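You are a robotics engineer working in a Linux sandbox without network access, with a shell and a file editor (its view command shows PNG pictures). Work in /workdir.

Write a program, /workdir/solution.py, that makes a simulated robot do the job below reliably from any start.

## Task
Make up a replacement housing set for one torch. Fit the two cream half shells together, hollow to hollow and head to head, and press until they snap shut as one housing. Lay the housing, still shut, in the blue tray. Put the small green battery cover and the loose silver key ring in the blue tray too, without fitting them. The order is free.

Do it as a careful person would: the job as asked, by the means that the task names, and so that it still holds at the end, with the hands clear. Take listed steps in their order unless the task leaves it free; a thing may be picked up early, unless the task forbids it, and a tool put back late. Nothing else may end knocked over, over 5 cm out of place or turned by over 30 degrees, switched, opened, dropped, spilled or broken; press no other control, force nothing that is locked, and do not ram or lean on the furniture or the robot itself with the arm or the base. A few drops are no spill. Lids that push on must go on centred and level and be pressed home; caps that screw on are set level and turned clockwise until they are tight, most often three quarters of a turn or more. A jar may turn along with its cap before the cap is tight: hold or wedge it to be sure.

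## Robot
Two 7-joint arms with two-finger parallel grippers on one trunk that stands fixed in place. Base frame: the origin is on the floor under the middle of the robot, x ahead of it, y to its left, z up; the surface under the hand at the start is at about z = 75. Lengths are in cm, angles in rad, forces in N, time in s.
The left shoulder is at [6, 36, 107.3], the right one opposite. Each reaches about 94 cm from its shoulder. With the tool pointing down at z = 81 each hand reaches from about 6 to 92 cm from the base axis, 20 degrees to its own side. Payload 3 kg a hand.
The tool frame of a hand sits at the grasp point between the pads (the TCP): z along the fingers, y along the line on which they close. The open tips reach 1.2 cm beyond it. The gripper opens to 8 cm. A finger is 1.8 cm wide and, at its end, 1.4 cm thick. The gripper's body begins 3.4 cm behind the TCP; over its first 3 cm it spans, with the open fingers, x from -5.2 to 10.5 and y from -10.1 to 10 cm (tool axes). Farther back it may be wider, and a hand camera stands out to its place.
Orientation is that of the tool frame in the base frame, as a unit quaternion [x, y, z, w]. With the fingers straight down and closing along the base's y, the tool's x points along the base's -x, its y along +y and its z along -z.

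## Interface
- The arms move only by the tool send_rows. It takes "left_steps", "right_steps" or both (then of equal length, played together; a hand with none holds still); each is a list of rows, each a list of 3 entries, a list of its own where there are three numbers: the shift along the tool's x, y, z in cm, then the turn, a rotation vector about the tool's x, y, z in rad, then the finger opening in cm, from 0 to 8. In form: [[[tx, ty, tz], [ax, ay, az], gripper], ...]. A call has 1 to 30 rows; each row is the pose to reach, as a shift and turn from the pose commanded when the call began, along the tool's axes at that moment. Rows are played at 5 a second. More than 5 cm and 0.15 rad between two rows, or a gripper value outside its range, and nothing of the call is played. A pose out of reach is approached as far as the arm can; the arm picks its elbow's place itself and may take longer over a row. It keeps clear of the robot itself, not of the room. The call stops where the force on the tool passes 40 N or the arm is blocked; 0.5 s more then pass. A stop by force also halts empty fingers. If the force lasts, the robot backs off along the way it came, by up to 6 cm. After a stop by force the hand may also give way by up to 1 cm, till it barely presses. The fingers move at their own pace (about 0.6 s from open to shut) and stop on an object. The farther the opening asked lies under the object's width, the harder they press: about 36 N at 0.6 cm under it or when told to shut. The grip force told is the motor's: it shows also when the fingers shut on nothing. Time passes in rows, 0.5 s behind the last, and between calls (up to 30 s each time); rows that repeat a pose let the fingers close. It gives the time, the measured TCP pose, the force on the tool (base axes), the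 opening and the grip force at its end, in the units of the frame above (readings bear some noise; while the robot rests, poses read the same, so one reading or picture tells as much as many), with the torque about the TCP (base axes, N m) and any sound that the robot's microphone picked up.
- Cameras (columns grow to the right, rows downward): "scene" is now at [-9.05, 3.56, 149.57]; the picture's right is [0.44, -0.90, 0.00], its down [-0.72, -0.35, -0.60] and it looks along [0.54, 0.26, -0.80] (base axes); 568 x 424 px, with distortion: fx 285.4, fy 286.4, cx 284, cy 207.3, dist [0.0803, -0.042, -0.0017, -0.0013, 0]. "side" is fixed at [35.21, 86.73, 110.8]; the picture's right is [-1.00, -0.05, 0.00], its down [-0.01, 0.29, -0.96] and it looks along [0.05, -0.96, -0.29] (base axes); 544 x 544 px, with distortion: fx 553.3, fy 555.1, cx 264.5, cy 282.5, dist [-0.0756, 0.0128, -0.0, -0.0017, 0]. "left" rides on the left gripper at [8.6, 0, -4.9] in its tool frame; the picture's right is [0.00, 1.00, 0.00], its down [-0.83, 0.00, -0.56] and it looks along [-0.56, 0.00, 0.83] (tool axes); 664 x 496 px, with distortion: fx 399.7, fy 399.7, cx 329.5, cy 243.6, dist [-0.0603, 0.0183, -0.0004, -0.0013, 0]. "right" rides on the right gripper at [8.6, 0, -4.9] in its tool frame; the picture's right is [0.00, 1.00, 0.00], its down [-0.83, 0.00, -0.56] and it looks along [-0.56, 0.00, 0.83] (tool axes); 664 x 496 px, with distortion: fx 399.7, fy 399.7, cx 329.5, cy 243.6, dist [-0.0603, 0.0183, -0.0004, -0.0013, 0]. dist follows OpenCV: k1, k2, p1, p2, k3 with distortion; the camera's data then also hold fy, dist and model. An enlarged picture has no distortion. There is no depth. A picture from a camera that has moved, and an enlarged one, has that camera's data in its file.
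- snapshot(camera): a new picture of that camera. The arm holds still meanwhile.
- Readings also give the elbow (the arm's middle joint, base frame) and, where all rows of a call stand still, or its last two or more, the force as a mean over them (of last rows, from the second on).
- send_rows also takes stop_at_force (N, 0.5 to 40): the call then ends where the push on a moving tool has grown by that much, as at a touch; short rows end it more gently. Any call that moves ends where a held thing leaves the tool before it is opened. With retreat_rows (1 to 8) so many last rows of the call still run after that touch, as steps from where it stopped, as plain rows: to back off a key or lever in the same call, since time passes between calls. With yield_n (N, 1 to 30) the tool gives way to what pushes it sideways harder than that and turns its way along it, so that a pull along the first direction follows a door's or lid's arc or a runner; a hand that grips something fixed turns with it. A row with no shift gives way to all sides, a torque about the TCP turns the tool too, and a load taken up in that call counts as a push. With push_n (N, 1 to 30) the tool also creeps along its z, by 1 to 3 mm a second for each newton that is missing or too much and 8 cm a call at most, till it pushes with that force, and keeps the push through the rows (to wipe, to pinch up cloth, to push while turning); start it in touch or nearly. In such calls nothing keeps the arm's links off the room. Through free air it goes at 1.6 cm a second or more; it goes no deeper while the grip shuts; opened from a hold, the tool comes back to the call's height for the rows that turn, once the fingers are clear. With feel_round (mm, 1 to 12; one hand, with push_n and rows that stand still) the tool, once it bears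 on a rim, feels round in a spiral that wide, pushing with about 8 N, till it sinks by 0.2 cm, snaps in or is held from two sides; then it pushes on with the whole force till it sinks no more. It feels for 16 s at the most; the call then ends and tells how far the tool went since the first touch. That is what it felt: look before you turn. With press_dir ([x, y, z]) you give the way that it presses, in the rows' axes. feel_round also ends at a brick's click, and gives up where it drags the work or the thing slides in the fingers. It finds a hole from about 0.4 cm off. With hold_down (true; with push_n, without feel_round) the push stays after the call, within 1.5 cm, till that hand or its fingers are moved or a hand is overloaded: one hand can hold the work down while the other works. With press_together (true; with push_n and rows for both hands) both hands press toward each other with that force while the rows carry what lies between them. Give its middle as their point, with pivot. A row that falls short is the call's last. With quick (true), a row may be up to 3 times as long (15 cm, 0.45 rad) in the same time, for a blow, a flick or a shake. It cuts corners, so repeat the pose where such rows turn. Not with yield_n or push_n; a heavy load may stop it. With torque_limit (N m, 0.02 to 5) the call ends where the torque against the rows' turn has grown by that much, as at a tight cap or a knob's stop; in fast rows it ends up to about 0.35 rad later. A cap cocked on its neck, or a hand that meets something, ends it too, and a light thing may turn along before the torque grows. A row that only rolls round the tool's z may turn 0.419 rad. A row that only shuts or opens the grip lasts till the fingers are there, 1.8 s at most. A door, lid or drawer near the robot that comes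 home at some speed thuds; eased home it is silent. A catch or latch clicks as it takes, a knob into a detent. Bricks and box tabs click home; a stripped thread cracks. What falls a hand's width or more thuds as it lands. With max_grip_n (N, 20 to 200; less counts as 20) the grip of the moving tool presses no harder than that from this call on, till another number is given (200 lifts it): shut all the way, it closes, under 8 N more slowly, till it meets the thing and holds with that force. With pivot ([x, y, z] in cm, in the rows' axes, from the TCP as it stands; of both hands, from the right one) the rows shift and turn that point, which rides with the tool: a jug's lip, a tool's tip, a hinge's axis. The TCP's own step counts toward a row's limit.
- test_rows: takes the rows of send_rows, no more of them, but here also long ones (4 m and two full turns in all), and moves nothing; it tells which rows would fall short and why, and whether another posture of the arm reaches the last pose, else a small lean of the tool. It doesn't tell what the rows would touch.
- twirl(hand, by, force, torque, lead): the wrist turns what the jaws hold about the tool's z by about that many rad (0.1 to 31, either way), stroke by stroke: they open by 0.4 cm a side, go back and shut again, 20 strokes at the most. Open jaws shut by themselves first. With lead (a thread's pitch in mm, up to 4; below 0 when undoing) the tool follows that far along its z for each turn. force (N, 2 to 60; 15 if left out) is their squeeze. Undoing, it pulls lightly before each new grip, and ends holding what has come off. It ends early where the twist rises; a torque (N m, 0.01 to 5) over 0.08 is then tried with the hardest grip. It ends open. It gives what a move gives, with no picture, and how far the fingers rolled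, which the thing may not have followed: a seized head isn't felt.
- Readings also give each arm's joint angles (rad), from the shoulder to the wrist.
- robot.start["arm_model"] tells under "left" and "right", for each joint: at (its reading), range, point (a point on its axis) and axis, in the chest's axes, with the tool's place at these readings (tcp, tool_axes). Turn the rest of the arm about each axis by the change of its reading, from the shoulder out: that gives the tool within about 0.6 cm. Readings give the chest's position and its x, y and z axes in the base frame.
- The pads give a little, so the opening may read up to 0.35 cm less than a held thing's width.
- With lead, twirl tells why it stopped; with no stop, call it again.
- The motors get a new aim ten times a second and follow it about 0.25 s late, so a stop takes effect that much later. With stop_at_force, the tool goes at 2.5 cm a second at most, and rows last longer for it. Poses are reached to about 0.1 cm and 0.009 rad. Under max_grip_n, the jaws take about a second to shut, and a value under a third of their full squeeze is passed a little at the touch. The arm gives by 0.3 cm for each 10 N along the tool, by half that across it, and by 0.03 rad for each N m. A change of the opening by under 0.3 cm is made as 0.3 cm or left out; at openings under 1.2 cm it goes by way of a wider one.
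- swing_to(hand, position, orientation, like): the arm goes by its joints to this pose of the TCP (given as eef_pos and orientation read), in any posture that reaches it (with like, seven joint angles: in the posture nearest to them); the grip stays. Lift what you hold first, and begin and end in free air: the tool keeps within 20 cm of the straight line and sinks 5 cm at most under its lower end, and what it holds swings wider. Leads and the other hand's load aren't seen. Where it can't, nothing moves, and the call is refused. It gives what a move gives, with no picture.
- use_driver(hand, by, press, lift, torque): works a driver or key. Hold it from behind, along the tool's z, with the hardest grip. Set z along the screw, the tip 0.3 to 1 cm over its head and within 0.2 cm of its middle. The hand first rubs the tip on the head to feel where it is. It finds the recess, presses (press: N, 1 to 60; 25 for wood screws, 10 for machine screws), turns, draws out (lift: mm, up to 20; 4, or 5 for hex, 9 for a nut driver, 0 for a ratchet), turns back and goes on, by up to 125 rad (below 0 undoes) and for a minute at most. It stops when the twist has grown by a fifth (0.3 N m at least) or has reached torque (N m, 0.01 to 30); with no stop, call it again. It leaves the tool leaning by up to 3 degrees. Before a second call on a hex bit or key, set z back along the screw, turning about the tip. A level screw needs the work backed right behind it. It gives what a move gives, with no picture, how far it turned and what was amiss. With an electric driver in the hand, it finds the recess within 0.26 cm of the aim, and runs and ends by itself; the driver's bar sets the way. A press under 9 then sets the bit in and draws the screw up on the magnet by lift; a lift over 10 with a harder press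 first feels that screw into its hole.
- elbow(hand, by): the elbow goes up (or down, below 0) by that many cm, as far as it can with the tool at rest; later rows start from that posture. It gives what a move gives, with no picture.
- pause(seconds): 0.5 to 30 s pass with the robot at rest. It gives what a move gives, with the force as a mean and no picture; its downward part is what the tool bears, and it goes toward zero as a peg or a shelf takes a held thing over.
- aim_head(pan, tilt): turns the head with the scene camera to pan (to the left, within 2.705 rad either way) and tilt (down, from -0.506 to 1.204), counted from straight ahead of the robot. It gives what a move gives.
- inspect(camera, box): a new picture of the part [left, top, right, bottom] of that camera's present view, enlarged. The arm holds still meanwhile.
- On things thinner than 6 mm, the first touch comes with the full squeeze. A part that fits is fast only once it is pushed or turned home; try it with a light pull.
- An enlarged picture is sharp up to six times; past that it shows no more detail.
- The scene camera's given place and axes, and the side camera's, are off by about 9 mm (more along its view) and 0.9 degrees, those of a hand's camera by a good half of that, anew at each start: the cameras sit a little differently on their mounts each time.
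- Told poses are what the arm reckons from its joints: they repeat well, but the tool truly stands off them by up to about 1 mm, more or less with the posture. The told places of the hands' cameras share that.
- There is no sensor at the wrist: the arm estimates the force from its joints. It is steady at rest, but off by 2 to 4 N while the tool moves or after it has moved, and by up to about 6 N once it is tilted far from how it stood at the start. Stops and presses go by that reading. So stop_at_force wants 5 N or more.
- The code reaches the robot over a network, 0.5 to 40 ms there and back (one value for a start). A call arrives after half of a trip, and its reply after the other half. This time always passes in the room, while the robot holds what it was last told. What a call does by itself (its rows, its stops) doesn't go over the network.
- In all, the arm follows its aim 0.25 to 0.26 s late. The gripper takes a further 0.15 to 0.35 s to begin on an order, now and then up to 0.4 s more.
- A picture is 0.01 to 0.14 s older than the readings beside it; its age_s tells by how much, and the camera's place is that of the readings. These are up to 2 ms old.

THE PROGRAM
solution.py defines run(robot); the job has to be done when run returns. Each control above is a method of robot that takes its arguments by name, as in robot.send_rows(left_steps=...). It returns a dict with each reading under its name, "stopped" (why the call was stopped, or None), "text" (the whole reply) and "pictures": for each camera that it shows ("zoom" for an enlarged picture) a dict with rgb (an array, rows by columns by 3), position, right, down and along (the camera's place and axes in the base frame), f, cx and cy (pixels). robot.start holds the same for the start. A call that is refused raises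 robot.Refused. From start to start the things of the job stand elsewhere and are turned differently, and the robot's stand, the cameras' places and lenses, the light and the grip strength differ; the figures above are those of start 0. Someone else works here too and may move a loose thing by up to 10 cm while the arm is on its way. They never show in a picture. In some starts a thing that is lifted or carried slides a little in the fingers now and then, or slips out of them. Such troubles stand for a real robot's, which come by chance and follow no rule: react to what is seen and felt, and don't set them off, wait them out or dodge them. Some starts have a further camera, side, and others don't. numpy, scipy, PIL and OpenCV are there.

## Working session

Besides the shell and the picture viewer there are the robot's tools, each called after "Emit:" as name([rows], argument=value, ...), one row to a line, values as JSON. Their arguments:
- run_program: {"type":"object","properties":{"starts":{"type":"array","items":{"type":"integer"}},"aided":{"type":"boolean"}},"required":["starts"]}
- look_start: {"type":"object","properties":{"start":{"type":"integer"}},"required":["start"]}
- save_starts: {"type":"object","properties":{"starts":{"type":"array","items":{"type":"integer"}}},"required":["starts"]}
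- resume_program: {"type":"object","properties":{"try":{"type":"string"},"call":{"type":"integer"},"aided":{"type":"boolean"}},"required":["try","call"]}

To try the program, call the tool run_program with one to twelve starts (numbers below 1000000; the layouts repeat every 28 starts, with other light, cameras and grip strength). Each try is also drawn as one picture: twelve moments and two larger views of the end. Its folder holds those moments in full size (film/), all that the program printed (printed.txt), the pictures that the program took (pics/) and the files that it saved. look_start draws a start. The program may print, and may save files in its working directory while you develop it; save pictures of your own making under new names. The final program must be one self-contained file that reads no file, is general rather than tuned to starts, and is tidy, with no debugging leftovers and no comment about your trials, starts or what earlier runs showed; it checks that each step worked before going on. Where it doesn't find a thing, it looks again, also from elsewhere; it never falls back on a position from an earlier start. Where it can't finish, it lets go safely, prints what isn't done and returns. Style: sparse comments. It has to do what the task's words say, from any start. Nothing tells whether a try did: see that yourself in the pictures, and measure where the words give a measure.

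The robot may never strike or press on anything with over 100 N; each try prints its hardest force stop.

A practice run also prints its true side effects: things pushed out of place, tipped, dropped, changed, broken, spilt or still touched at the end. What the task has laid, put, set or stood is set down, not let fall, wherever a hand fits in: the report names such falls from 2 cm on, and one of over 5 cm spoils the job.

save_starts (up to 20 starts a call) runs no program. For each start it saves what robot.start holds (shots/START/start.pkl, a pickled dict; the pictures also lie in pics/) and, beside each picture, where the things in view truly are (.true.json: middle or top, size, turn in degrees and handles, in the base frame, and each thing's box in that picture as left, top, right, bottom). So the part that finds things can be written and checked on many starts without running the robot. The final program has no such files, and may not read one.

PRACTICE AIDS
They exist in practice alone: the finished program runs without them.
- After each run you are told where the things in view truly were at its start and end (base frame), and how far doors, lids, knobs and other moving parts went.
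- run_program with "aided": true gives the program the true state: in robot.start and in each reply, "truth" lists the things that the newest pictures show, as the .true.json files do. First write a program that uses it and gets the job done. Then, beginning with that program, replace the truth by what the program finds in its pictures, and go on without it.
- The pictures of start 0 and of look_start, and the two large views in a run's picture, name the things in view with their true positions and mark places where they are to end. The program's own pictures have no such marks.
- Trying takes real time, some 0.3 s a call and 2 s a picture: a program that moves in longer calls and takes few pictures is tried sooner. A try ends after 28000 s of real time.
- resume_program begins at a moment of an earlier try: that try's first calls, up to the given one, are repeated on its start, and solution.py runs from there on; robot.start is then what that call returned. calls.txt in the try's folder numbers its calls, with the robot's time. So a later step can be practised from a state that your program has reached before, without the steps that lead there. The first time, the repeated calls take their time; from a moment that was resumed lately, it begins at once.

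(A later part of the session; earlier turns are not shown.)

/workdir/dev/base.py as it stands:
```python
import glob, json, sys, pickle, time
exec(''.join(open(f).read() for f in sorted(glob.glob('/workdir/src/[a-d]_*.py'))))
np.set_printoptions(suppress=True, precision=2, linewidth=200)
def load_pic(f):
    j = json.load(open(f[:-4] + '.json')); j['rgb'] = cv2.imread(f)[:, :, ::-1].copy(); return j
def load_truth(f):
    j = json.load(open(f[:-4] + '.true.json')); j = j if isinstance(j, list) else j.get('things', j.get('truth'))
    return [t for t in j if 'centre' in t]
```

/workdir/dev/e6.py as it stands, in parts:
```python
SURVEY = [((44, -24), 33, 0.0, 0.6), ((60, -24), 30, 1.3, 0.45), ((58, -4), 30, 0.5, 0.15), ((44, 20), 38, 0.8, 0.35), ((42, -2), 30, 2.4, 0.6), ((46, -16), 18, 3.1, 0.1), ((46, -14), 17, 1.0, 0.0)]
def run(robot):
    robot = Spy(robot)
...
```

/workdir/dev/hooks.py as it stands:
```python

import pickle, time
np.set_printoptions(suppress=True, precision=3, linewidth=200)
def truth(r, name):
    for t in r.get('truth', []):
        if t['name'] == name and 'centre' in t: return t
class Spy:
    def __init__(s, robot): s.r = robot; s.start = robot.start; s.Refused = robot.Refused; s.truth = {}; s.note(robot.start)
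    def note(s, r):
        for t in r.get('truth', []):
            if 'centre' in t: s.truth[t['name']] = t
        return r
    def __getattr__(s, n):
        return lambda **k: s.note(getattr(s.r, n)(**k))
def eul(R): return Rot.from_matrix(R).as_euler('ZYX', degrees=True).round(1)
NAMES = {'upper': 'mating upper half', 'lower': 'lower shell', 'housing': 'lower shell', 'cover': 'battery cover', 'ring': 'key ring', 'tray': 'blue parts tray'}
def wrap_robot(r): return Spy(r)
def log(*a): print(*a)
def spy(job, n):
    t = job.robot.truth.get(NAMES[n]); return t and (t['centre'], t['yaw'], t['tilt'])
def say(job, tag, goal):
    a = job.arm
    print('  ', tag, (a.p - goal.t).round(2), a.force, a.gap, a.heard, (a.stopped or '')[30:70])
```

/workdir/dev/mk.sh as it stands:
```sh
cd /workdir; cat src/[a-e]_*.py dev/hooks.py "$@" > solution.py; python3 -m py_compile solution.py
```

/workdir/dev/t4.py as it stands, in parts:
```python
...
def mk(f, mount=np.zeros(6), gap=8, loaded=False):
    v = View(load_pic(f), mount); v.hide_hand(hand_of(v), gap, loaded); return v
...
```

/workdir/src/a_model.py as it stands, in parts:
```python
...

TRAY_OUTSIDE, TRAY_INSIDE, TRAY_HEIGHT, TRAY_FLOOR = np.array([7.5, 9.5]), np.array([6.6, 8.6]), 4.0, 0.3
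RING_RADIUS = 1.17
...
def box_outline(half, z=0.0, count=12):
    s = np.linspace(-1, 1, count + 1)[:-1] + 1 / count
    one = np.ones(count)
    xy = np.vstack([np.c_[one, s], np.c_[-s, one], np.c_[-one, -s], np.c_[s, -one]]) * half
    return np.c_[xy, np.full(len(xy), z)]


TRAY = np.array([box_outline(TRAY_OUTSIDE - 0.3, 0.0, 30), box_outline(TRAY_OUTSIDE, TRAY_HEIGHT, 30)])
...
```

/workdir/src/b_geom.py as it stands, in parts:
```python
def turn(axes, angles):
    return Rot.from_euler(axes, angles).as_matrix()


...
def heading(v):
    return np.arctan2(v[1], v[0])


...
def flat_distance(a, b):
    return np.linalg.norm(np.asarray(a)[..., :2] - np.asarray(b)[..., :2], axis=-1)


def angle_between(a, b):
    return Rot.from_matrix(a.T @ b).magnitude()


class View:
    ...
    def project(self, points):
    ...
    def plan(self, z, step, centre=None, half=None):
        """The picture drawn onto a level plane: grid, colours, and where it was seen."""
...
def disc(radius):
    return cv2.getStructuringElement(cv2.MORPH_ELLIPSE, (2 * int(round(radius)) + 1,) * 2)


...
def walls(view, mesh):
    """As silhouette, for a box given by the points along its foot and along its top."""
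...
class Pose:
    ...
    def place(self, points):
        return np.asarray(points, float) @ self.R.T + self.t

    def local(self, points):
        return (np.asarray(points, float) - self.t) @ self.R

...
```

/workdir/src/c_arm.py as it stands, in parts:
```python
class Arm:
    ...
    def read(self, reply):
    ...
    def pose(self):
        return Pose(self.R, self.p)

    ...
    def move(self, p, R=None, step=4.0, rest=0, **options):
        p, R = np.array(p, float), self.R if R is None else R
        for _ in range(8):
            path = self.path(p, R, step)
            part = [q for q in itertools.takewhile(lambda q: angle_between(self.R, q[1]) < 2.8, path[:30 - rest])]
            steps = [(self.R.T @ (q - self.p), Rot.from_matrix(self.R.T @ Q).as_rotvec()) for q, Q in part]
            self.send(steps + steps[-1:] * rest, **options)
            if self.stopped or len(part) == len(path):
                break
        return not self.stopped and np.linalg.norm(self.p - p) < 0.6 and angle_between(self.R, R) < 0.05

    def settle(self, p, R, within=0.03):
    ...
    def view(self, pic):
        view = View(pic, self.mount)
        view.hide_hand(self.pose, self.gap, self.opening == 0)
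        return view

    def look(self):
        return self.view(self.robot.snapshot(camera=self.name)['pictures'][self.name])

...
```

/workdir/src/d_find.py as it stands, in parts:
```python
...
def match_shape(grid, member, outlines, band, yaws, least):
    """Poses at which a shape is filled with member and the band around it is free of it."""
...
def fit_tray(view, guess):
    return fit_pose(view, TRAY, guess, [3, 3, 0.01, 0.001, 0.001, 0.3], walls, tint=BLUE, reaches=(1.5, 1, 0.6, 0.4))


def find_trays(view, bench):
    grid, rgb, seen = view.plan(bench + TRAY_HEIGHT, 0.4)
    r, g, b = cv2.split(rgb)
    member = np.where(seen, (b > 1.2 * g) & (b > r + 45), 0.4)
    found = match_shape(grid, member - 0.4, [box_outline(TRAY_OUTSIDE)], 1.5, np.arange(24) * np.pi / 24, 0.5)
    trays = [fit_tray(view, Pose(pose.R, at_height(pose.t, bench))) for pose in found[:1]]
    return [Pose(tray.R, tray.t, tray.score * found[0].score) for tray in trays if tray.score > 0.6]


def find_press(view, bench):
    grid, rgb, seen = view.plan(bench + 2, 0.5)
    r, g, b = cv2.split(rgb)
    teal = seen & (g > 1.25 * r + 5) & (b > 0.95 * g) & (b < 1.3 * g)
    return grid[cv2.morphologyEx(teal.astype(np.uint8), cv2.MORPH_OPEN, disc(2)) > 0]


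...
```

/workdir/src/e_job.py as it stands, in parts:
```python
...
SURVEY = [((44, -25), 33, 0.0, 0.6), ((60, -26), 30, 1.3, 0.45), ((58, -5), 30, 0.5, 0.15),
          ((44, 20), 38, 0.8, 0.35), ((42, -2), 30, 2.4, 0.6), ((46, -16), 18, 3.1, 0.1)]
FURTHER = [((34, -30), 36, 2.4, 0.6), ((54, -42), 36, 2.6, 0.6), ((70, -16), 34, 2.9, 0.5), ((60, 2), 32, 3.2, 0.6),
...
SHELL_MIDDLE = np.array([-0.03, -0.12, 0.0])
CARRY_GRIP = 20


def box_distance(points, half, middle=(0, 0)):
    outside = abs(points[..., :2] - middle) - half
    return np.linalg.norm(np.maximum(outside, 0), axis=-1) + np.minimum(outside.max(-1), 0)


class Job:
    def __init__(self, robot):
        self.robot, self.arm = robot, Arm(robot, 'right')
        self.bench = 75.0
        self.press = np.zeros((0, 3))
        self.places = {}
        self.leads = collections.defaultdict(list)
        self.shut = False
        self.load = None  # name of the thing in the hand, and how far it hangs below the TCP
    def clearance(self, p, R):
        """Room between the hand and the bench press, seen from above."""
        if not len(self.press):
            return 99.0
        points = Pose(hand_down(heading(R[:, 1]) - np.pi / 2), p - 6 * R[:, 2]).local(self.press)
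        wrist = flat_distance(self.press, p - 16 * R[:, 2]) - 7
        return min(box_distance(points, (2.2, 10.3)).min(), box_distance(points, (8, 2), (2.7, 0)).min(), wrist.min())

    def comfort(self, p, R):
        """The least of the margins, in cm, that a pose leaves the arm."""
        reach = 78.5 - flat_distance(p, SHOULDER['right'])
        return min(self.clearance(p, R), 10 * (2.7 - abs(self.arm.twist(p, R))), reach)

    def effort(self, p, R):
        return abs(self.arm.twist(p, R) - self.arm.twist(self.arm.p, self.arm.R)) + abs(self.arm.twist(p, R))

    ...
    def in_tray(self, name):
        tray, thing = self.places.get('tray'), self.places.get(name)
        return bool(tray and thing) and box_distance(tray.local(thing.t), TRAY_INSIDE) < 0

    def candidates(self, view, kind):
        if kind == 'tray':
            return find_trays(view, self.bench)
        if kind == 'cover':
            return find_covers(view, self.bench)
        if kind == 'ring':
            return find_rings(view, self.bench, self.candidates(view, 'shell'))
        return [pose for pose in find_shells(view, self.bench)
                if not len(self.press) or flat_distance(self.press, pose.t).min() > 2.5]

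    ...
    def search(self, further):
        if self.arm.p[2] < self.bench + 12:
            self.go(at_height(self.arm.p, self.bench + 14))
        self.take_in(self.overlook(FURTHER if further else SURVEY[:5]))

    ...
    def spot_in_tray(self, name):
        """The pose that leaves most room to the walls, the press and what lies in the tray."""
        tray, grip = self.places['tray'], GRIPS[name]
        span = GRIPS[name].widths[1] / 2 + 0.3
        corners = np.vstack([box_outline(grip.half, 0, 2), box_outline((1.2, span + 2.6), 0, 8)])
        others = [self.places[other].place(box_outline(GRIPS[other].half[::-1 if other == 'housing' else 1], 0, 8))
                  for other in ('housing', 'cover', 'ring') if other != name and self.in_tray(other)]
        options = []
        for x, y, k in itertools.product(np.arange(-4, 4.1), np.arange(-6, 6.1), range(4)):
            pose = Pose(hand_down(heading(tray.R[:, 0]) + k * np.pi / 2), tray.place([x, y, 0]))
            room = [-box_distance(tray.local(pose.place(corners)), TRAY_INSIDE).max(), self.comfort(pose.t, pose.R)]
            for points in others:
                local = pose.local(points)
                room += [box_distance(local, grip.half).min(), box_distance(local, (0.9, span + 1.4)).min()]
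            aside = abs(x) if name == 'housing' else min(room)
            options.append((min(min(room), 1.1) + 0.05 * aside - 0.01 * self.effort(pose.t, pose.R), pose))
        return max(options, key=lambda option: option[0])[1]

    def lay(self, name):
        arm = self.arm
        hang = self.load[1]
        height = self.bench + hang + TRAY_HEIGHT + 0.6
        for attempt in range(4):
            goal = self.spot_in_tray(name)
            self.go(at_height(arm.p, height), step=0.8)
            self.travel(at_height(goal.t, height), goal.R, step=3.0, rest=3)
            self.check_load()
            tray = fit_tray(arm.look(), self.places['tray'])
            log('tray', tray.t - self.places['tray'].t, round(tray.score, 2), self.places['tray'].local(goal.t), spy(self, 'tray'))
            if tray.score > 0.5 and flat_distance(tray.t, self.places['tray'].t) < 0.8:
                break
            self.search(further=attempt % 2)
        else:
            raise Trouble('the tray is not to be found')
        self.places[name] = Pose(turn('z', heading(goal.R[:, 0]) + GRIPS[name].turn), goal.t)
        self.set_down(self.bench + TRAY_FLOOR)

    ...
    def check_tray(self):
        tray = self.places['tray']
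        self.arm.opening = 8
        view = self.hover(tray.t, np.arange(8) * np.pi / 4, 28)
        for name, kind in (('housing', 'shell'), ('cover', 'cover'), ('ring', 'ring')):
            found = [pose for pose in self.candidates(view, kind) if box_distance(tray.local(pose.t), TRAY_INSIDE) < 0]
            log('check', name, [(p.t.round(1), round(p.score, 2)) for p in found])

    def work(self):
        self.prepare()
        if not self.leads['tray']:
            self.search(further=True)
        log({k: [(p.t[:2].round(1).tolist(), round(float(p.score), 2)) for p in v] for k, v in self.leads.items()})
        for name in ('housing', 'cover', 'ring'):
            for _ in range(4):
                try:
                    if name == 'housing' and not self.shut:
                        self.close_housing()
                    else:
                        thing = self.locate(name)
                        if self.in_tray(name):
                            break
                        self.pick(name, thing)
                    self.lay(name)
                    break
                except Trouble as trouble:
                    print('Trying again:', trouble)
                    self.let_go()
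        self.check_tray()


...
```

View /workdir/dev/m.png

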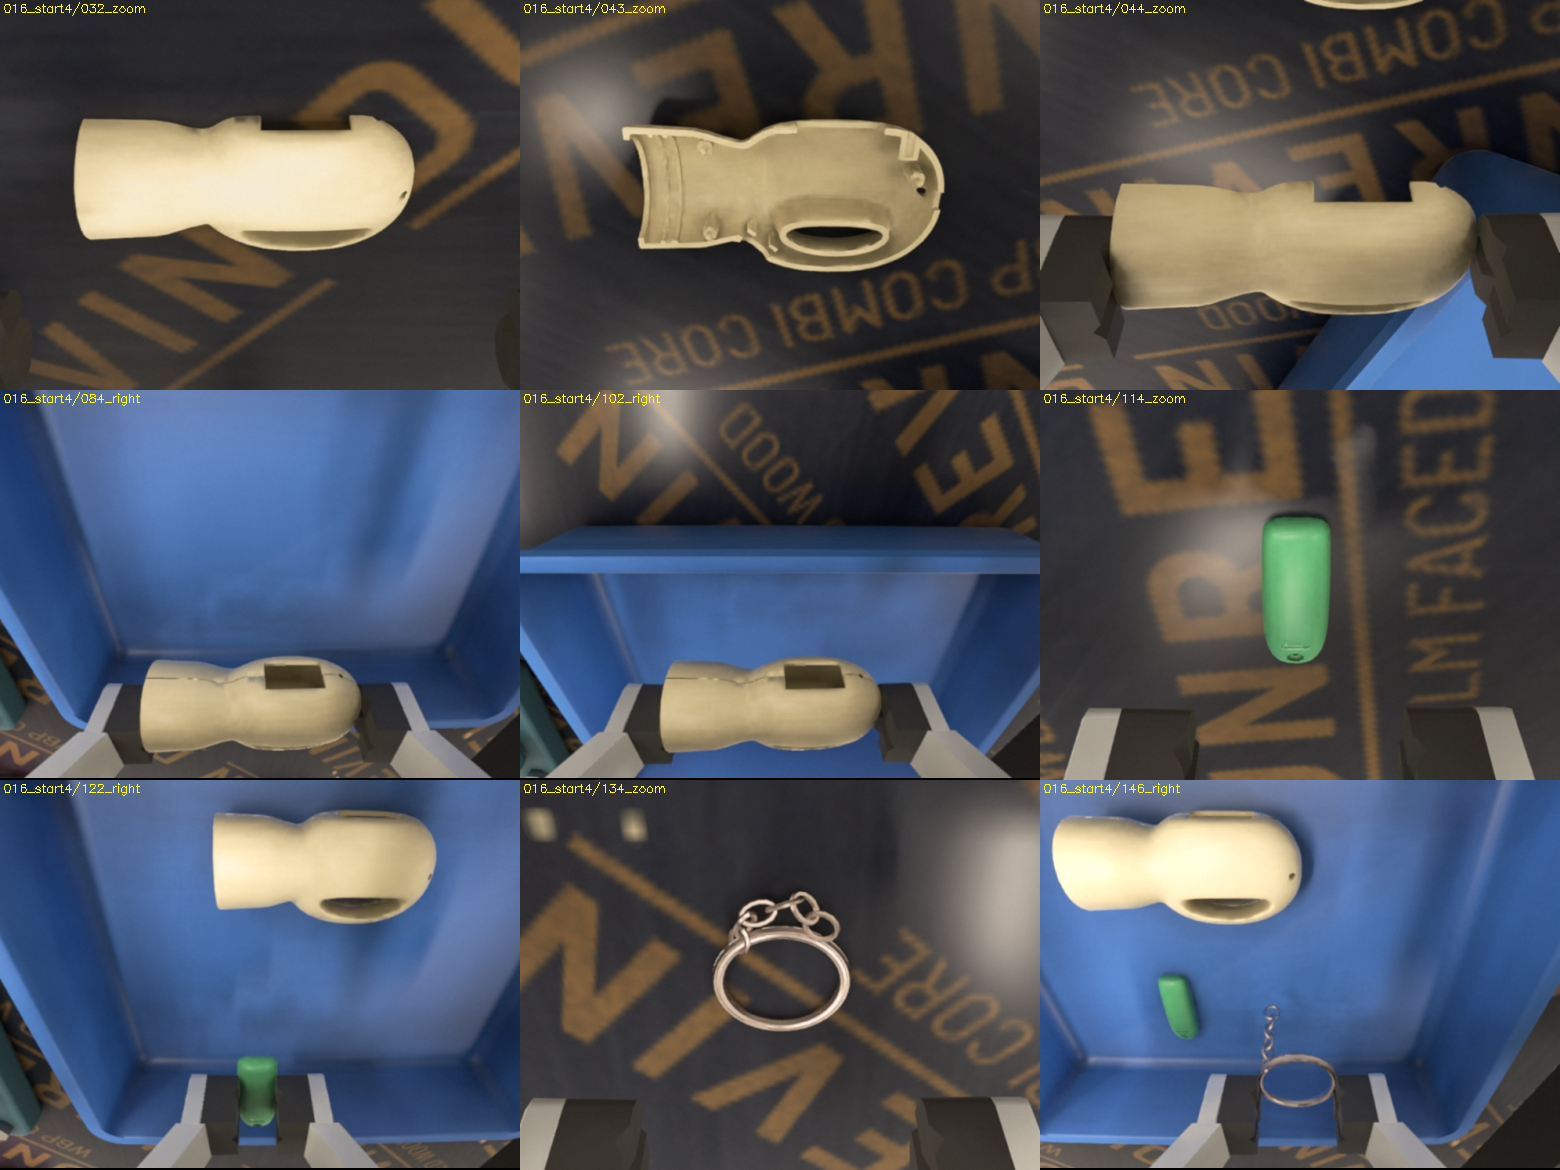

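```bash
cd /workdir; cat > dev/t5.py <<'E'
exec(open('dev/t4.py').read().split("if __name__")[0])
mount=np.array([0,-0.03,-0.114,-0.001,0.004,0.002])
ims=[]
for n in ('010','012','015','153'):
    v=mk(f'runs/016_start4/pics/{n}_right.png',mount)
    grid, rgb, seen = v.plan(79, 0.4)
    r, g, b = cv2.split(rgb)
    member = np.where(seen, (b > 1.2 * g) & (b > r + 45), 0.4)
    f = match_shape(grid, member - 0.4, [box_outline(TRAY_OUTSIDE)], 1.5, np.arange(24) * np.pi / 24, 0.3)
    t=fit_tray(v,Pose(turn('z',np.radians(98)),[43.8,13.5,75]))
    print(n,[(p.t,p.score) for p in f],t.t,np.degrees(heading(t.R[:,0])),t.score)
    im=v.rgb[:,:,::-1].copy(); W=t.place(TRAY); idx,N=walls(v,W)
    for p in v.project(W.reshape(-1,3)[idx]): cv2.circle(im,tuple((p*16).astype(int)),20,(0,0,255),-1,16,4)
    for p in v.project(find_press(v,75)): cv2.circle(im,tuple((p*16).astype(int)),16,(0,255,255),-1,16,4)
    im[v.clear==0]//=2
    ims.append(im)
cv2.imwrite('dev/m.png',np.vstack([np.hstack(ims[:2]),np.hstack(ims[2:])]))
E
python3 dev/t5.py
```

```text
010 [(array([44.47, 12.09, 79.  ]), np.float32(0.4345991))] [44.17 13.78 75.  ] 97.76875596241622 0.9827586206896551
012 [(array([43.9 , 13.49, 79.  ]), np.float32(0.9160936))] [43.61 13.03 75.04] 97.76102663577646 0.5
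015 [(array([44.  , 13.11, 79.  ]), np.float32(0.5601267))] [44.13 13.76 75.02] 97.59042512705483 0.7285714285714285
153 [(array([43.96, 13.3 , 79.  ]), np.float32(0.80182856))] [43.75 13.08 75.06] 97.85840482952787 0.4957983193277311
```

View /workdir/dev/m.png

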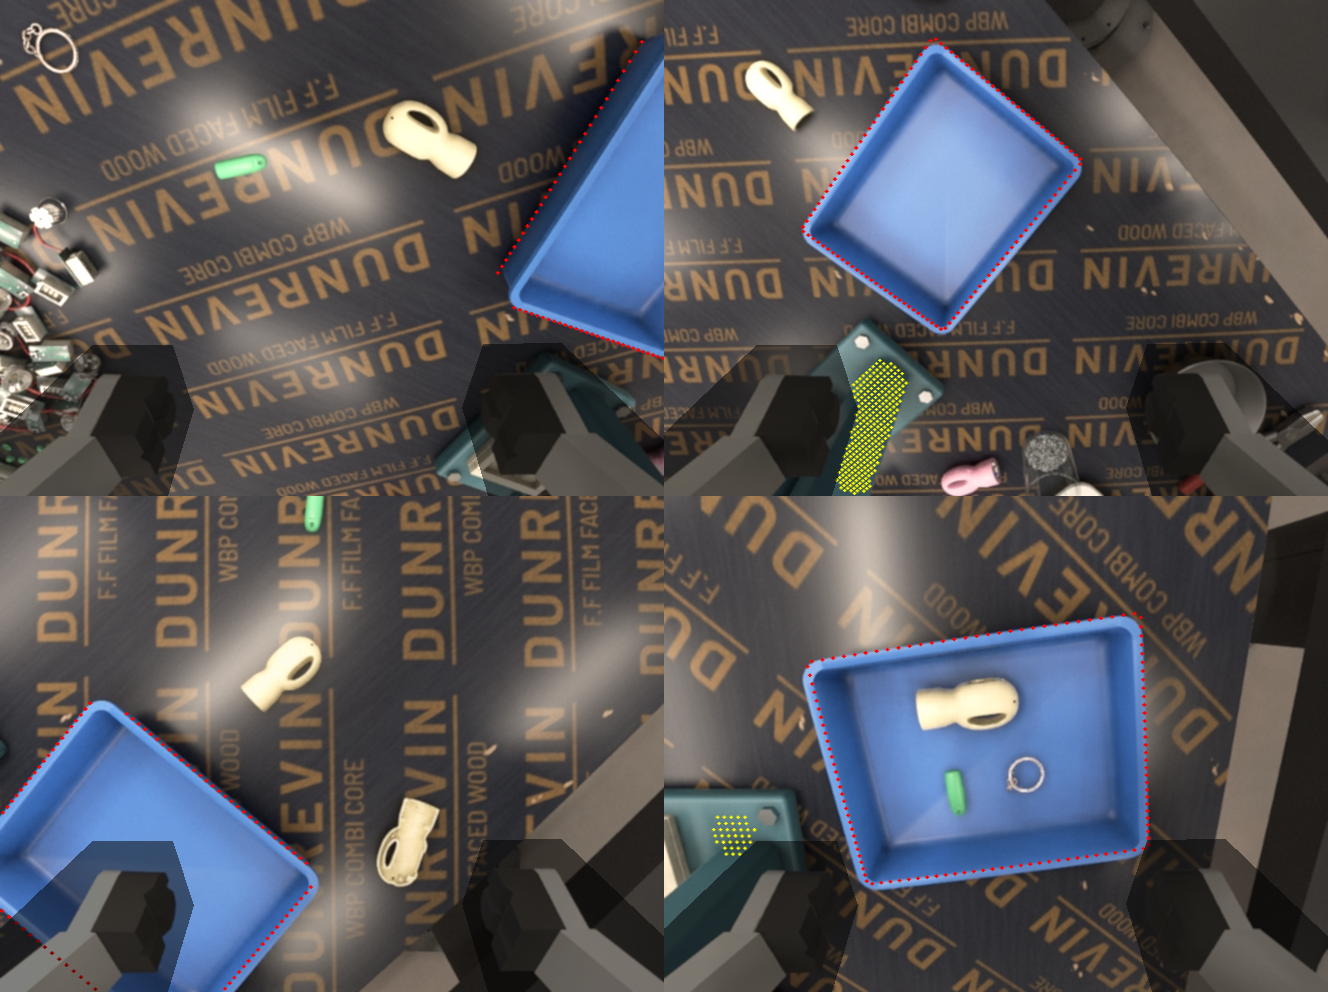

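```bash
cd /workdir; python3 - <<'E'
def sub(f,pairs):
    s=open(f).read()
    for a,b in pairs:
        assert a in s,(f,a)
        s=s.replace(a,b)
    open(f,'w').write(s)
sub('src/a_model.py',[("np.array([7.5, 9.5]), np.array([6.6, 8.6])","np.array([7.8, 9.8]), np.array([6.6, 8.6])")])
s=open('src/e_job.py').read()
bd=s[s.index("def box_distance"):s.index("class Job")]
sub('src/e_job.py',[(bd,'')])
sub('src/b_geom.py',[("def angle_between",bd+"def angle_between")])
sub('src/c_arm.py',[("""        for _ in range(8):
            path = self.path(p, R, step)""","""        short = 0
        while short < 3:
            path = self.path(p, R, step)"""),
("""            if self.stopped or len(part) == len(path):
                break
        return not self.stopped and np.linalg.norm(self.p - p) < 0.6 and angle_between(self.R, R) < 0.05
""","""            if self.stopped:
                return False
            if np.linalg.norm(self.p - p) < 0.4 and angle_between(self.R, R) < 0.04:
                return True
            short += 1 if len(part) == len(path) else 0.3
        return False
""")])
sub('src/d_find.py',[("""def find_trays(view, bench):""","""def blue(rgb):
    r, g, b = cv2.split(rgb)
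    return (b > 1.2 * g) & (b > r + 45)


def tray_stands(view, tray, contents):
    \"\"\"Whether a view, however little it shows of the tray, agrees with the tray's pose.\"\"\"
    grid, rgb, seen = view.plan(tray.t[2] + TRAY_HEIGHT, 0.25)
    down = (grid - view.c) * TRAY_HEIGHT / (view.c[2] - grid[..., 2:])
    outside = np.min([box_distance(tray.local(grid + s * down), TRAY_OUTSIDE) for s in (0, 0.5, 1)], axis=0)
    bare = (rgb[..., 2] - rgb[..., 0] < 0.3 * rgb[..., 2]) & (rgb[..., 1] < 125)
    for thing in contents:
        bare &= flat_distance(grid + 0.7 * down, thing.t) > 4.5
    wrong = seen & np.where(outside < 0, bare, blue(rgb)) & (abs(outside) > 0.6)
    return cv2.erode(wrong.astype(np.uint8), disc(1)).sum() < 20


def find_trays(view, bench):"""),
("""    r, g, b = cv2.split(rgb)
    member = np.where(seen, (b > 1.2 * g) & (b > r + 45), 0.4)
    found = match_shape(grid, member - 0.4, [box_outline""","""    found = match_shape(grid, seen * (blue(rgb) - 0.4), [box_outline"""),
("(g > 1.25 * r + 5) & (b > 0.95 * g) & (b < 1.3 * g)","(g > 1.2 * r + 6) & (b > 0.97 * g) & (b < 1.28 * g)")])
sub('src/e_job.py',[("((44, 20), 38, 0.8, 0.35)","((46, 19), 38, 0.15, 0.3)"),
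("((46, -16), 18, 3.1, 0.1)]","((46, -16), 18, 3.1, 0.1),\n          ((46, -14), 17, 1.0, 0.0)]"),
("pose.t).min() > 2.5]","pose.t).min() > 4.5]"),
("TRAY_INSIDE).max(), self.comfort(pose.t, pose.R)]","TRAY_INSIDE).max()]"),
("""            aside = abs(x) if name == 'housing' else min(room)
            options.append((min(min(room), 1.1) + 0.05 * aside - 0.01 * self.effort(pose.t, pose.R), pose))""",
"""            aside = abs(x) if name == 'housing' else min(room)
            merit = 4 * min(min(room), 1.0) + min(self.comfort(pose.t, pose.R), 2.0)
            options.append((merit + 0.2 * aside - 0.05 * self.effort(pose.t, pose.R), pose))"""),
("""            tray = fit_tray(arm.look(), self.places['tray'])
            log('tray', tray.t - self.places['tray'].t, round(tray.score, 2), self.places['tray'].local(goal.t), spy(self, 'tray'))
            if tray.score > 0.5 and flat_distance(tray.t, self.places['tray'].t) < 0.8:
                break
            self.search(further=attempt % 2)
""","""            tray = self.places['tray']
            contents = [self.places[other] for other in WANTED if other != name and self.in_tray(other)]
            log('tray', tray.t, tray.local(goal.t), round(self.clearance(goal.t, goal.R), 1), spy(self, 'tray'))
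            if tray is confirmed or tray_stands(arm.look(), tray, contents):
                break
            log('TRAY MOVED')
            self.search(further=attempt % 2)
            if self.leads['tray'] and flat_distance(self.places['tray'].t, tray.t) < 0.5:
                confirmed = self.places['tray']
"""),
("        for attempt in range(4):\n            goal = self.spot_in_tray(name)","        confirmed = None\n        for attempt in range(4):\n            goal = self.spot_in_tray(name)"),
("for other in ('housing', 'cover', 'ring') if","for other in WANTED if"),
("for name in ('housing', 'cover', 'ring'):","for name in WANTED:"),
("CARRY_GRIP = 20\n","CARRY_GRIP = 20\nWANTED = ('housing', 'cover', 'ring')\n"),
("print('Trying again:', trouble)","print('Trying again:', trouble); log('TROUBLE', trouble, self.robot.n)"),
])
s=open('dev/hooks.py').read()
s=s.replace("def log(*a): print(*a)","def log(*a):\n    with open('log.txt', 'a') as f: print(*a, file=f)")
s=s.replace("    print('  ', tag, (a.p","    log('  ', tag, (a.p")
s=s.replace("s.truth = {};","s.truth = {}; s.n = -1;").replace("    def note(s, r):\n","    def note(s, r):\n        s.n += 1\n")
open('dev/hooks.py','w').write(s)
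E
sh dev/mk.sh
```

```text
(no output)
```

Emit:
run_program(starts=[1,3,5,9,10,27], aided=true)

```text
start 1: the program ran to its end; ended at 171 s after 103 calls; force stops 0; side effects: none; picture: runs/017_start1/film.png
truly, at the start (base frame, cm): lower shell middle [57.3, -21.2, 75.7], turned 10.0 degrees; blue parts tray top [44.5, 22.3, 75.3], turned 171.0 degrees; battery cover middle [72.6, -0.9, 75.2], turned -176.0 degrees; blue parts tray middle [44.5, 22.3, 77.0], turned 171.0 degrees; key ring middle [62.9, 2.2, 75.1], turned 80.0 degrees; press lever middle [73.9, 31.2, 100.2], turned to -0.0 degrees (shut 0.0, open 100.0); press ram middle [79.0, 27.0, 91.0], slid to -0.0 (shut 0.0, open 5.2); light module middle [78.1, -21.9, 75.5], turned -96.0 degrees; light module middle [78.4, -16.1, 75.7], turned -131.0 degrees; light module middle [82.0, -25.9, 75.5], turned -80.0 degrees; light module middle [82.3, -20.5, 75.7], turned 59.0 degrees; torch middle [77.8, -40.2, 76.2], turned 64.0 degrees; light module middle [81.6, -17.7, 75.7], turned -106.0 degrees; screw jar middle [66.0, 46.0, 78.0], turned 90.0 degrees; light module middle [86.5, -22.5, 75.7], turned -95.0 degrees; light module middle [86.3, -18.7, 75.7], turned -144.0 degrees
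truly, at the end (base frame, cm): lower shell middle [46.8, 23.2, 76.1], turned 83.0 degrees; blue parts tray top [44.2, 22.4, 75.3], turned 171.0 degrees; battery cover middle [43.2, 28.6, 75.6], turned -99.0 degrees; blue parts tray middle [44.2, 22.4, 77.0], turned 171.0 degrees; key ring middle [41.4, 23.0, 75.7], turned 45.0 degrees; mating upper half middle [46.4, 23.2, 77.2], turned 83.0 degrees; press lever middle [73.9, 31.2, 100.2], turned to -0.0 degrees (shut 0.0, open 100.0); press ram middle [79.0, 27.0, 91.0], slid to -0.0 (shut 0.0, open 5.2); steel parts dish middle [50.0, 52.0, 76.7], turned 90.0 degrees; screw jar middle [66.0, 46.0, 78.0], turned 90.0 degrees; torch button middle [73.0, 41.3, 76.4], slid to -0.0 (shut 0.0, open 0.1); torch middle [74.0, 42.0, 76.2], turned 159.0 degrees; pliers middle [49.9, 63.8, 75.8], turned -180.0 degrees
truly, parts that move: press lever turns from 0 (shut) to 100 (open) degrees: -0 at the start, -0 to -0 on the way, -0 at the end; press ram slides from 0 (shut) to 52 (open) mm: -0 at the start, -0 to -0 on the way, -0 at the end; torch button slides from 0 (shut) to 1 (open) mm: -0 at the start, -0 to -0 on the way, -0 at the end; tester power slider slides from 0 (shut) to 10 (open) mm: 0 at the start, 0 to 0 on the way, 0 at the end

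start 3: the program ran to its end; ended at 178 s after 107 calls; force stops 0; side effects: none; picture: runs/017_start3/film.png
truly, at the start (base frame, cm): lower shell middle [48.8, -24.6, 75.7], turned 133.0 degrees; blue parts tray top [43.7, 8.8, 75.3], turned -159.0 degrees; battery cover middle [64.1, -7.2, 75.2], turned -121.0 degrees; blue parts tray middle [43.7, 8.8, 77.0], turned -159.0 degrees; key ring middle [69.2, -8.4, 75.1], turned 42.0 degrees; press lever middle [73.9, 26.2, 100.2], turned to -0.0 degrees (shut 0.0, open 100.0); press ram middle [79.0, 22.0, 91.0], slid to -0.0 (shut 0.0, open 5.2); mating upper half middle [57.8, -3.0, 75.7], turned 90.0 degrees; light module middle [78.1, -26.9, 75.5], turned -96.0 degrees; torch button middle [73.0, 36.3, 76.4], slid to -0.0 (shut 0.0, open 0.1); light module middle [78.4, -21.1, 75.7], turned -131.0 degrees; screw jar middle [66.0, 41.0, 78.0], turned 90.0 degrees; torch middle [74.0, 37.0, 76.2], turned 159.0 degrees; light module middle [82.3, -25.5, 75.7], turned 59.0 degrees; light module middle [82.0, -30.9, 75.5], turned -80.0 degrees; torch middle [77.8, -45.2, 76.2], turned 64.0 degrees
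truly, at the end (base frame, cm): lower shell middle [46.1, 9.0, 76.1], turned 112.0 degrees; blue parts tray top [43.7, 9.1, 75.3], turned -159.0 degrees; battery cover middle [41.1, 13.1, 75.6], turned -69.0 degrees; blue parts tray middle [43.7, 9.1, 77.0], turned -159.0 degrees; key ring middle [42.0, 5.2, 75.5], turned 62.0 degrees; mating upper half middle [45.7, 8.8, 77.2], turned 112.0 degrees; press lever middle [73.9, 26.2, 100.2], turned to -0.0 degrees (shut 0.0, open 100.0); press ram middle [79.0, 22.0, 91.0], slid to -0.0 (shut 0.0, open 5.2); steel parts dish middle [50.0, 47.0, 76.7], turned 90.0 degrees; pliers middle [49.9, 58.8, 75.8], turned -180.0 degrees; screw jar middle [66.0, 41.0, 78.0], turned 90.0 degrees; torch button middle [73.0, 36.3, 76.4], slid to -0.0 (shut 0.0, open 0.1)
truly, parts that move: press lever turns from 0 (shut) to 100 (open) degrees: -0 at the start, -0 to -0 on the way, -0 at the end; press ram slides from 0 (shut) to 52 (open) mm: -0 at the start, -0 to -0 on the way, -0 at the end; torch button slides from 0 (shut) to 1 (open) mm: -0 at the start, -0 to -0 on the way, -0 at the end
Trying again: stopped in row 4 (right hand): the held thing left the tool; the commanded pose is now the measured one

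start 5: the program ran to its end; ended at 160 s after 97 calls; force stops 0; side effects: none; picture: runs/017_start5/film.png
truly, at the start (base frame, cm): lower shell middle [42.5, -36.4, 75.7], turned 54.0 degrees; blue parts tray top [49.9, 16.7, 75.3], turned 41.0 degrees; battery cover middle [60.9, -8.8, 75.2], turned 75.0 degrees; blue parts tray middle [49.9, 16.7, 77.0], turned 41.0 degrees; key ring middle [64.2, -20.2, 75.1], turned -120.0 degrees; press lever middle [68.9, 26.2, 100.2], turned to -0.0 degrees (shut 0.0, open 100.0); press ram middle [74.0, 22.0, 91.0], slid to -0.0 (shut 0.0, open 5.2); screw jar middle [61.0, 41.0, 78.0], turned 90.0 degrees; torch button middle [68.0, 36.3, 76.4], slid to -0.0 (shut 0.0, open 0.1); torch middle [69.0, 37.0, 76.2], turned 159.0 degrees; mating upper half middle [52.8, -3.0, 75.7], turned 90.0 degrees; light module middle [73.1, -26.9, 75.5], turned -96.0 degrees; steel parts dish middle [45.0, 47.0, 76.7], turned 90.0 degrees; torch middle [72.8, -45.2, 76.2], turned 64.0 degrees; light module middle [73.4, -21.1, 75.7], turned -131.0 degrees; light module middle [77.0, -30.9, 75.5], turned -80.0 degrees
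truly, at the end (base frame, cm): lower shell middle [47.7, 13.9, 76.1], turned 132.0 degrees; blue parts tray top [49.9, 16.9, 75.3], turned 41.0 degrees; battery cover middle [47.5, 21.3, 75.6], turned 130.0 degrees; blue parts tray middle [49.9, 16.9, 77.0], turned 41.0 degrees; key ring middle [54.9, 12.9, 75.5], turned 94.0 degrees; mating upper half middle [47.4, 13.6, 77.2], turned 132.0 degrees; press lever middle [68.9, 26.2, 100.2], turned to -0.0 degrees (shut 0.0, open 100.0); press ram middle [74.0, 22.0, 91.0], slid to -0.0 (shut 0.0, open 5.2); screw jar middle [61.0, 41.0, 78.0], turned 90.0 degrees; torch button middle [68.0, 36.3, 76.4], slid to -0.0 (shut 0.0, open 0.1); torch middle [69.0, 37.0, 76.2], turned 159.0 degrees; steel parts dish middle [45.0, 47.0, 76.7], turned 90.0 degrees; pliers middle [44.9, 58.8, 75.8], turned -180.0 degrees; light tester middle [91.0, 37.0, 78.1], turned 90.0 degrees
truly, parts that move: press lever turns from 0 (shut) to 100 (open) degrees: -0 at the start, -0 to -0 on the way, -0 at the end; press ram slides from 0 (shut) to 52 (open) mm: -0 at the start, -0 to -0 on the way, -0 at the end; torch button slides from 0 (shut) to 1 (open) mm: -0 at the start, -0 to -0 on the way, -0 at the end; module switch slides from 0 (shut) to 0 (open) mm: -0 at the start, -0 to -0 on the way, -0 at the end
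Trying again: stopped in row 14 (right hand): the held thing left the tool; the commanded pose is now the measured one

start 9: the program crashed; ended at 257 s after 193 calls; force stops 0; side effects: none; picture: runs/017_start9/film.png
truly, at the start (base frame, cm): lower shell middle [54.8, 8.6, 75.7], turned -2.0 degrees; blue parts tray top [40.5, 28.4, 75.3], turned -102.0 degrees; battery cover middle [59.8, -5.0, 75.2], turned -128.0 degrees; blue parts tray middle [40.5, 28.4, 77.0], turned -102.0 degrees; key ring middle [67.1, -12.3, 75.1], turned 108.0 degrees; press lever middle [68.9, 26.2, 100.2], turned to -0.0 degrees (shut 0.0, open 100.0); light module middle [73.4, -21.1, 75.7], turned -131.0 degrees; light module middle [76.6, -22.7, 75.7], turned -106.0 degrees; light module middle [73.1, -27.0, 75.5], turned -96.0 degrees; light module middle [77.3, -25.5, 75.7], turned 59.0 degrees; light module middle [81.3, -23.7, 75.7], turned -144.0 degrees; light module middle [83.0, -21.3, 75.8], turned -68.0 degrees; light module middle [77.0, -30.9, 75.5], turned -80.0 degrees; light module middle [81.5, -27.5, 75.7], turned -95.0 degrees; light module middle [84.8, -15.3, 75.5], turned 100.0 degrees; light module middle [85.0, -21.4, 75.7], turned -45.0 degrees
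truly, at the end (base frame, cm): lower shell middle [56.7, 7.5, 75.7], turned 1.0 degrees; blue parts tray top [40.5, 28.4, 75.3], turned -102.0 degrees; battery cover middle [59.1, -5.1, 75.2], turned -116.0 degrees; blue parts tray middle [40.5, 28.4, 77.0], turned -102.0 degrees; key ring middle [52.1, 9.2, 75.1], turned 101.0 degrees; mating upper half middle [54.0, 3.0, 75.7], turned 45.0 degrees; press lever middle [68.9, 26.2, 100.2], turned to -0.0 degrees (shut 0.0, open 100.0); press ram middle [74.0, 22.0, 91.0], slid to -0.0 (shut 0.0, open 5.2); steel parts dish middle [45.0, 47.0, 76.7], turned 90.0 degrees; screw jar middle [61.0, 41.0, 78.0], turned 90.0 degrees; pliers middle [44.9, 58.8, 75.8], turned 180.0 degrees; torch middle [69.0, 37.0, 76.2], turned 159.0 degrees; light module middle [73.4, -21.1, 75.7], turned -131.0 degrees; light module middle [76.6, -22.7, 75.7], turned -106.0 degrees; light module middle [73.1, -27.0, 75.5], turned -96.0 degrees
truly, parts that move: press lever turns from 0 (shut) to 100 (open) degrees: -0 at the start, -0 to -0 on the way, -0 at the end; press ram slides from 0 (shut) to 52 (open) mm: -0 at the start, -0 to -0 on the way, -0 at the end; torch button slides from 0 (shut) to 1 (open) mm: -0 at the start, -0 to -0 on the way, -0 at the end; module switch slides from 0 (shut) to 0 (open) mm: -0 at the start, -0 to -0 on the way, -0 at the end; tuck box lid turns from 0 (shut) to 150 (open) degrees: -0 at the start, -0 to -0 on the way, -0 at the end
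Trying again: stopped in row 9 (right hand): the held thing left the tool; the commanded pose is now the measured one
Trying again: the upper has moved
Trying again: a pose is out of reach
Trying again: a pose is out of reach
Trying again: a pose is out of reach
Trying again: a pose is out of reach
Trying again: a pose is out of reach
Trying again: a pose is out of reach
Trying again: stopped in row 4 (right hand): the held thing left the tool; the commanded pose is now the measured one
Trying again: a pose is out of reach
Trying again: a pose is out of reach
Trying again: the fingers did not reach the bench beside the ring
Traceback (most recent call last):
  File "solution.py", line 1013, in run
    Job(wrap_robot(robot)).work()
    ~~~~~~~~~~~~~~~~~~~~~~~~~~~^^
  File "solution.py", line 1009, in work
    self.check_tray()
    ~~~~~~~~~~~~~~~^^
  File "solution.py", line 984, in check_tray
    view = self.hover(tray.t, np.arange(8) * np.pi / 4, 28)
  File "solution.py", line 743, in hover
    self.travel(goal.t, goal.R, rest=3)
    ~~~~~~~~~~~^^^^^^^^^^^^^^^^^^^^^^^^
  File "solution.py", line 687, in travel
    self.go(p, R, step=step, rest=rest)
    ~~~~~~~^^^^^^^^^^^^^^^^^^^^^^^^^^^^
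  File "solution.py", line 676, in go
    raise Trouble(self.arm.stopped or 'a pose is out of reach')
<run_path>.Trouble: a pose is out of reach

start 10: the program crashed; ended at 162 s after 99 calls; force stops 0; side effects: none; picture: runs/017_start10/film.png
truly, at the start (base frame, cm): lower shell middle [57.7, -27.4, 75.7], turned 104.0 degrees; blue parts tray top [55.0, 23.5, 75.3], turned -119.0 degrees; battery cover middle [65.8, -11.5, 75.2], turned 2.0 degrees; blue parts tray middle [55.0, 23.5, 77.0], turned -119.0 degrees; key ring middle [73.4, -11.8, 75.1], turned 145.0 degrees; press lever middle [73.9, 31.2, 100.2], turned to -0.0 degrees (shut 0.0, open 100.0); press ram middle [79.0, 27.0, 91.0], slid to -0.0 (shut 0.0, open 5.2); torch middle [77.8, -40.2, 76.2], turned 64.0 degrees; light module middle [78.1, -22.0, 75.5], turned -96.0 degrees; light module middle [82.0, -25.9, 75.5], turned -80.0 degrees; light module middle [78.4, -16.1, 75.7], turned -131.0 degrees; torch middle [79.6, -46.4, 76.2], turned 54.0 degrees; light module middle [82.3, -20.5, 75.7], turned 59.0 degrees; screw jar middle [66.0, 46.0, 78.0], turned 90.0 degrees; light module middle [81.6, -17.7, 75.7], turned -106.0 degrees; torch middle [84.6, -43.0, 76.2], turned -70.0 degrees
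truly, at the end (base frame, cm): lower shell middle [54.4, 20.1, 76.1], turned 152.0 degrees; blue parts tray top [55.0, 23.5, 75.3], turned -119.0 degrees; battery cover middle [51.3, 26.2, 75.6], turned 150.0 degrees; blue parts tray middle [55.0, 23.5, 77.0], turned -119.0 degrees; key ring middle [57.0, 26.2, 75.5], turned 113.0 degrees; mating upper half middle [54.2, 19.7, 77.2], turned 152.0 degrees; press lever middle [73.9, 31.2, 100.2], turned to -0.0 degrees (shut 0.0, open 100.0); press ram middle [79.0, 27.0, 91.0], slid to -0.0 (shut 0.0, open 5.2); screw jar middle [66.0, 46.0, 78.0], turned 90.0 degrees; torch middle [74.0, 42.0, 76.2], turned 159.0 degrees; steel parts dish middle [50.0, 52.0, 76.7], turned 90.0 degrees; tester power slider middle [90.3, 44.9, 81.7], slid to 0.0 (shut 0.0, open 1.0); light tester middle [96.0, 42.0, 78.1], turned 90.0 degrees; kitchen scale middle [76.0, 59.0, 75.9], turned 90.0 degrees; pliers middle [49.9, 63.8, 75.8], turned 180.0 degrees
truly, parts that move: press lever turns from 0 (shut) to 100 (open) degrees: -0 at the start, -0 to -0 on the way, -0 at the end; press ram slides from 0 (shut) to 52 (open) mm: -0 at the start, -0 to -0 on the way, -0 at the end; torch button slides from 0 (shut) to 1 (open) mm: -0 at the start, -0 to -0 on the way, -0 at the end; tester power slider slides from 0 (shut) to 10 (open) mm: 0 at the start, 0 to 0 on the way, 0 at the end; module switch slides from 0 (shut) to 0 (open) mm: -0 at the start, -0 to -0 on the way, -0 at the end
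Traceback (most recent call last):
  File "solution.py", line 1013, in run
    Job(wrap_robot(robot)).work()
    ~~~~~~~~~~~~~~~~~~~~~~~~~~~^^
  File "solution.py", line 1009, in work
    self.check_tray()
    ~~~~~~~~~~~~~~~^^
  File "solution.py", line 984, in check_tray
    view = self.hover(tray.t, np.arange(8) * np.pi / 4, 28)
  File "solution.py", line 743, in hover
    self.travel(goal.t, goal.R, rest=3)
    ~~~~~~~~~~~^^^^^^^^^^^^^^^^^^^^^^^^
  File "solution.py", line 687, in travel
    self.go(p, R, step=step, rest=rest)
    ~~~~~~~^^^^^^^^^^^^^^^^^^^^^^^^^^^^
  File "solution.py", line 676, in go
    raise Trouble(self.arm.stopped or 'a pose is out of reach')
<run_path>.Trouble: a pose is out of reach

start 27: the program crashed; ended at 305 s after 236 calls; force stops 0; side effects: none; picture: runs/017_start27/film.png
truly, at the start (base frame, cm): lower shell middle [34.1, -19.3, 75.7], turned -72.0 degrees; blue parts tray top [51.7, 25.1, 75.3], turned 7.0 degrees; battery cover middle [64.0, -1.9, 75.2], turned 43.0 degrees; blue parts tray middle [51.7, 25.1, 77.0], turned 7.0 degrees; key ring middle [57.9, -28.6, 75.1], turned -125.0 degrees; press lever middle [68.9, 31.2, 100.2], turned to -0.0 degrees (shut 0.0, open 100.0); light module middle [73.1, -21.9, 75.5], turned -96.0 degrees; press ram middle [74.0, 27.0, 91.0], slid to -0.0 (shut 0.0, open 5.2); mating upper half middle [52.8, 2.0, 75.7], turned 90.0 degrees; light module middle [73.4, -16.1, 75.7], turned -131.0 degrees; torch middle [72.8, -40.2, 76.2], turned 64.0 degrees; light module middle [77.0, -25.9, 75.5], turned -80.0 degrees; light module middle [77.3, -20.5, 75.7], turned 59.0 degrees; light module middle [76.6, -17.7, 75.7], turned -106.0 degrees; torch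 button middle [74.2, -45.3, 76.4], slid to -0.0 (shut 0.0, open 0.1); light module middle [81.5, -22.5, 75.7], turned -95.0 degrees
truly, at the end (base frame, cm): lower shell middle [55.9, 25.7, 76.1], turned -84.0 degrees; blue parts tray top [51.7, 25.1, 75.3], turned 7.0 degrees; battery cover middle [64.0, -1.9, 75.2], turned 43.0 degrees; blue parts tray middle [51.7, 25.1, 77.0], turned 7.0 degrees; key ring middle [51.3, 9.1, 75.1], turned -132.0 degrees; mating upper half middle [56.3, 25.7, 77.2], turned -84.0 degrees; steel parts dish middle [45.0, 52.0, 76.7], turned 90.0 degrees; press lever middle [68.9, 31.2, 100.2], turned to -0.0 degrees (shut 0.0, open 100.0); press ram middle [74.0, 27.0, 91.0], slid to -0.0 (shut 0.0, open 5.2); pliers middle [44.9, 63.8, 75.8], turned -180.0 degrees; light module middle [73.4, -16.1, 75.7], turned -131.0 degrees; light module middle [73.1, -21.9, 75.5], turned -96.0 degrees
truly, parts that move: press lever turns from 0 (shut) to 100 (open) degrees: -0 at the start, -0 to -0 on the way, -0 at the end; press ram slides from 0 (shut) to 52 (open) mm: -0 at the start, -0 to -0 on the way, -0 at the end; torch button slides from 0 (shut) to 1 (open) mm: -0 at the start, -0 to -0 on the way, -0 at the end; tuck box lid turns from 0 (shut) to 150 (open) degrees: -0 at the start, -0 to -0 on the way, -0 at the end
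Trying again: a pose is out of reach
Trying again: a pose is out of reach
Trying again: a pose is out of reach
Trying again: a pose is out of reach
Trying again: a pose is out of reach
Trying again: a pose is out of reach
Trying again: a pose is out of reach
Trying again: a pose is out of reach
Traceback (most recent call last):
  File "solution.py", line 1013, in run
    Job(wrap_robot(robot)).work()
    ~~~~~~~~~~~~~~~~~~~~~~~~~~~^^
  File "solution.py", line 1009, in work
    self.check_tray()
    ~~~~~~~~~~~~~~~^^
  File "solution.py", line 984, in check_tray
    view = self.hover(tray.t, np.arange(8) * np.pi / 4, 28)
  File "solution.py", line 743, in hover
    self.travel(goal.t, goal.R, rest=3)
    ~~~~~~~~~~~^^^^^^^^^^^^^^^^^^^^^^^^
  File "solution.py", line 687, in travel
    self.go(p, R, step=step, rest=rest)
    ~~~~~~~^^^^^^^^^^^^^^^^^^^^^^^^^^^^
  File "solution.py", line 676, in go
    raise Trouble(self.arm.stopped or 'a pose is out of reach')
<run_path>.Trouble: a pose is out of reach
```

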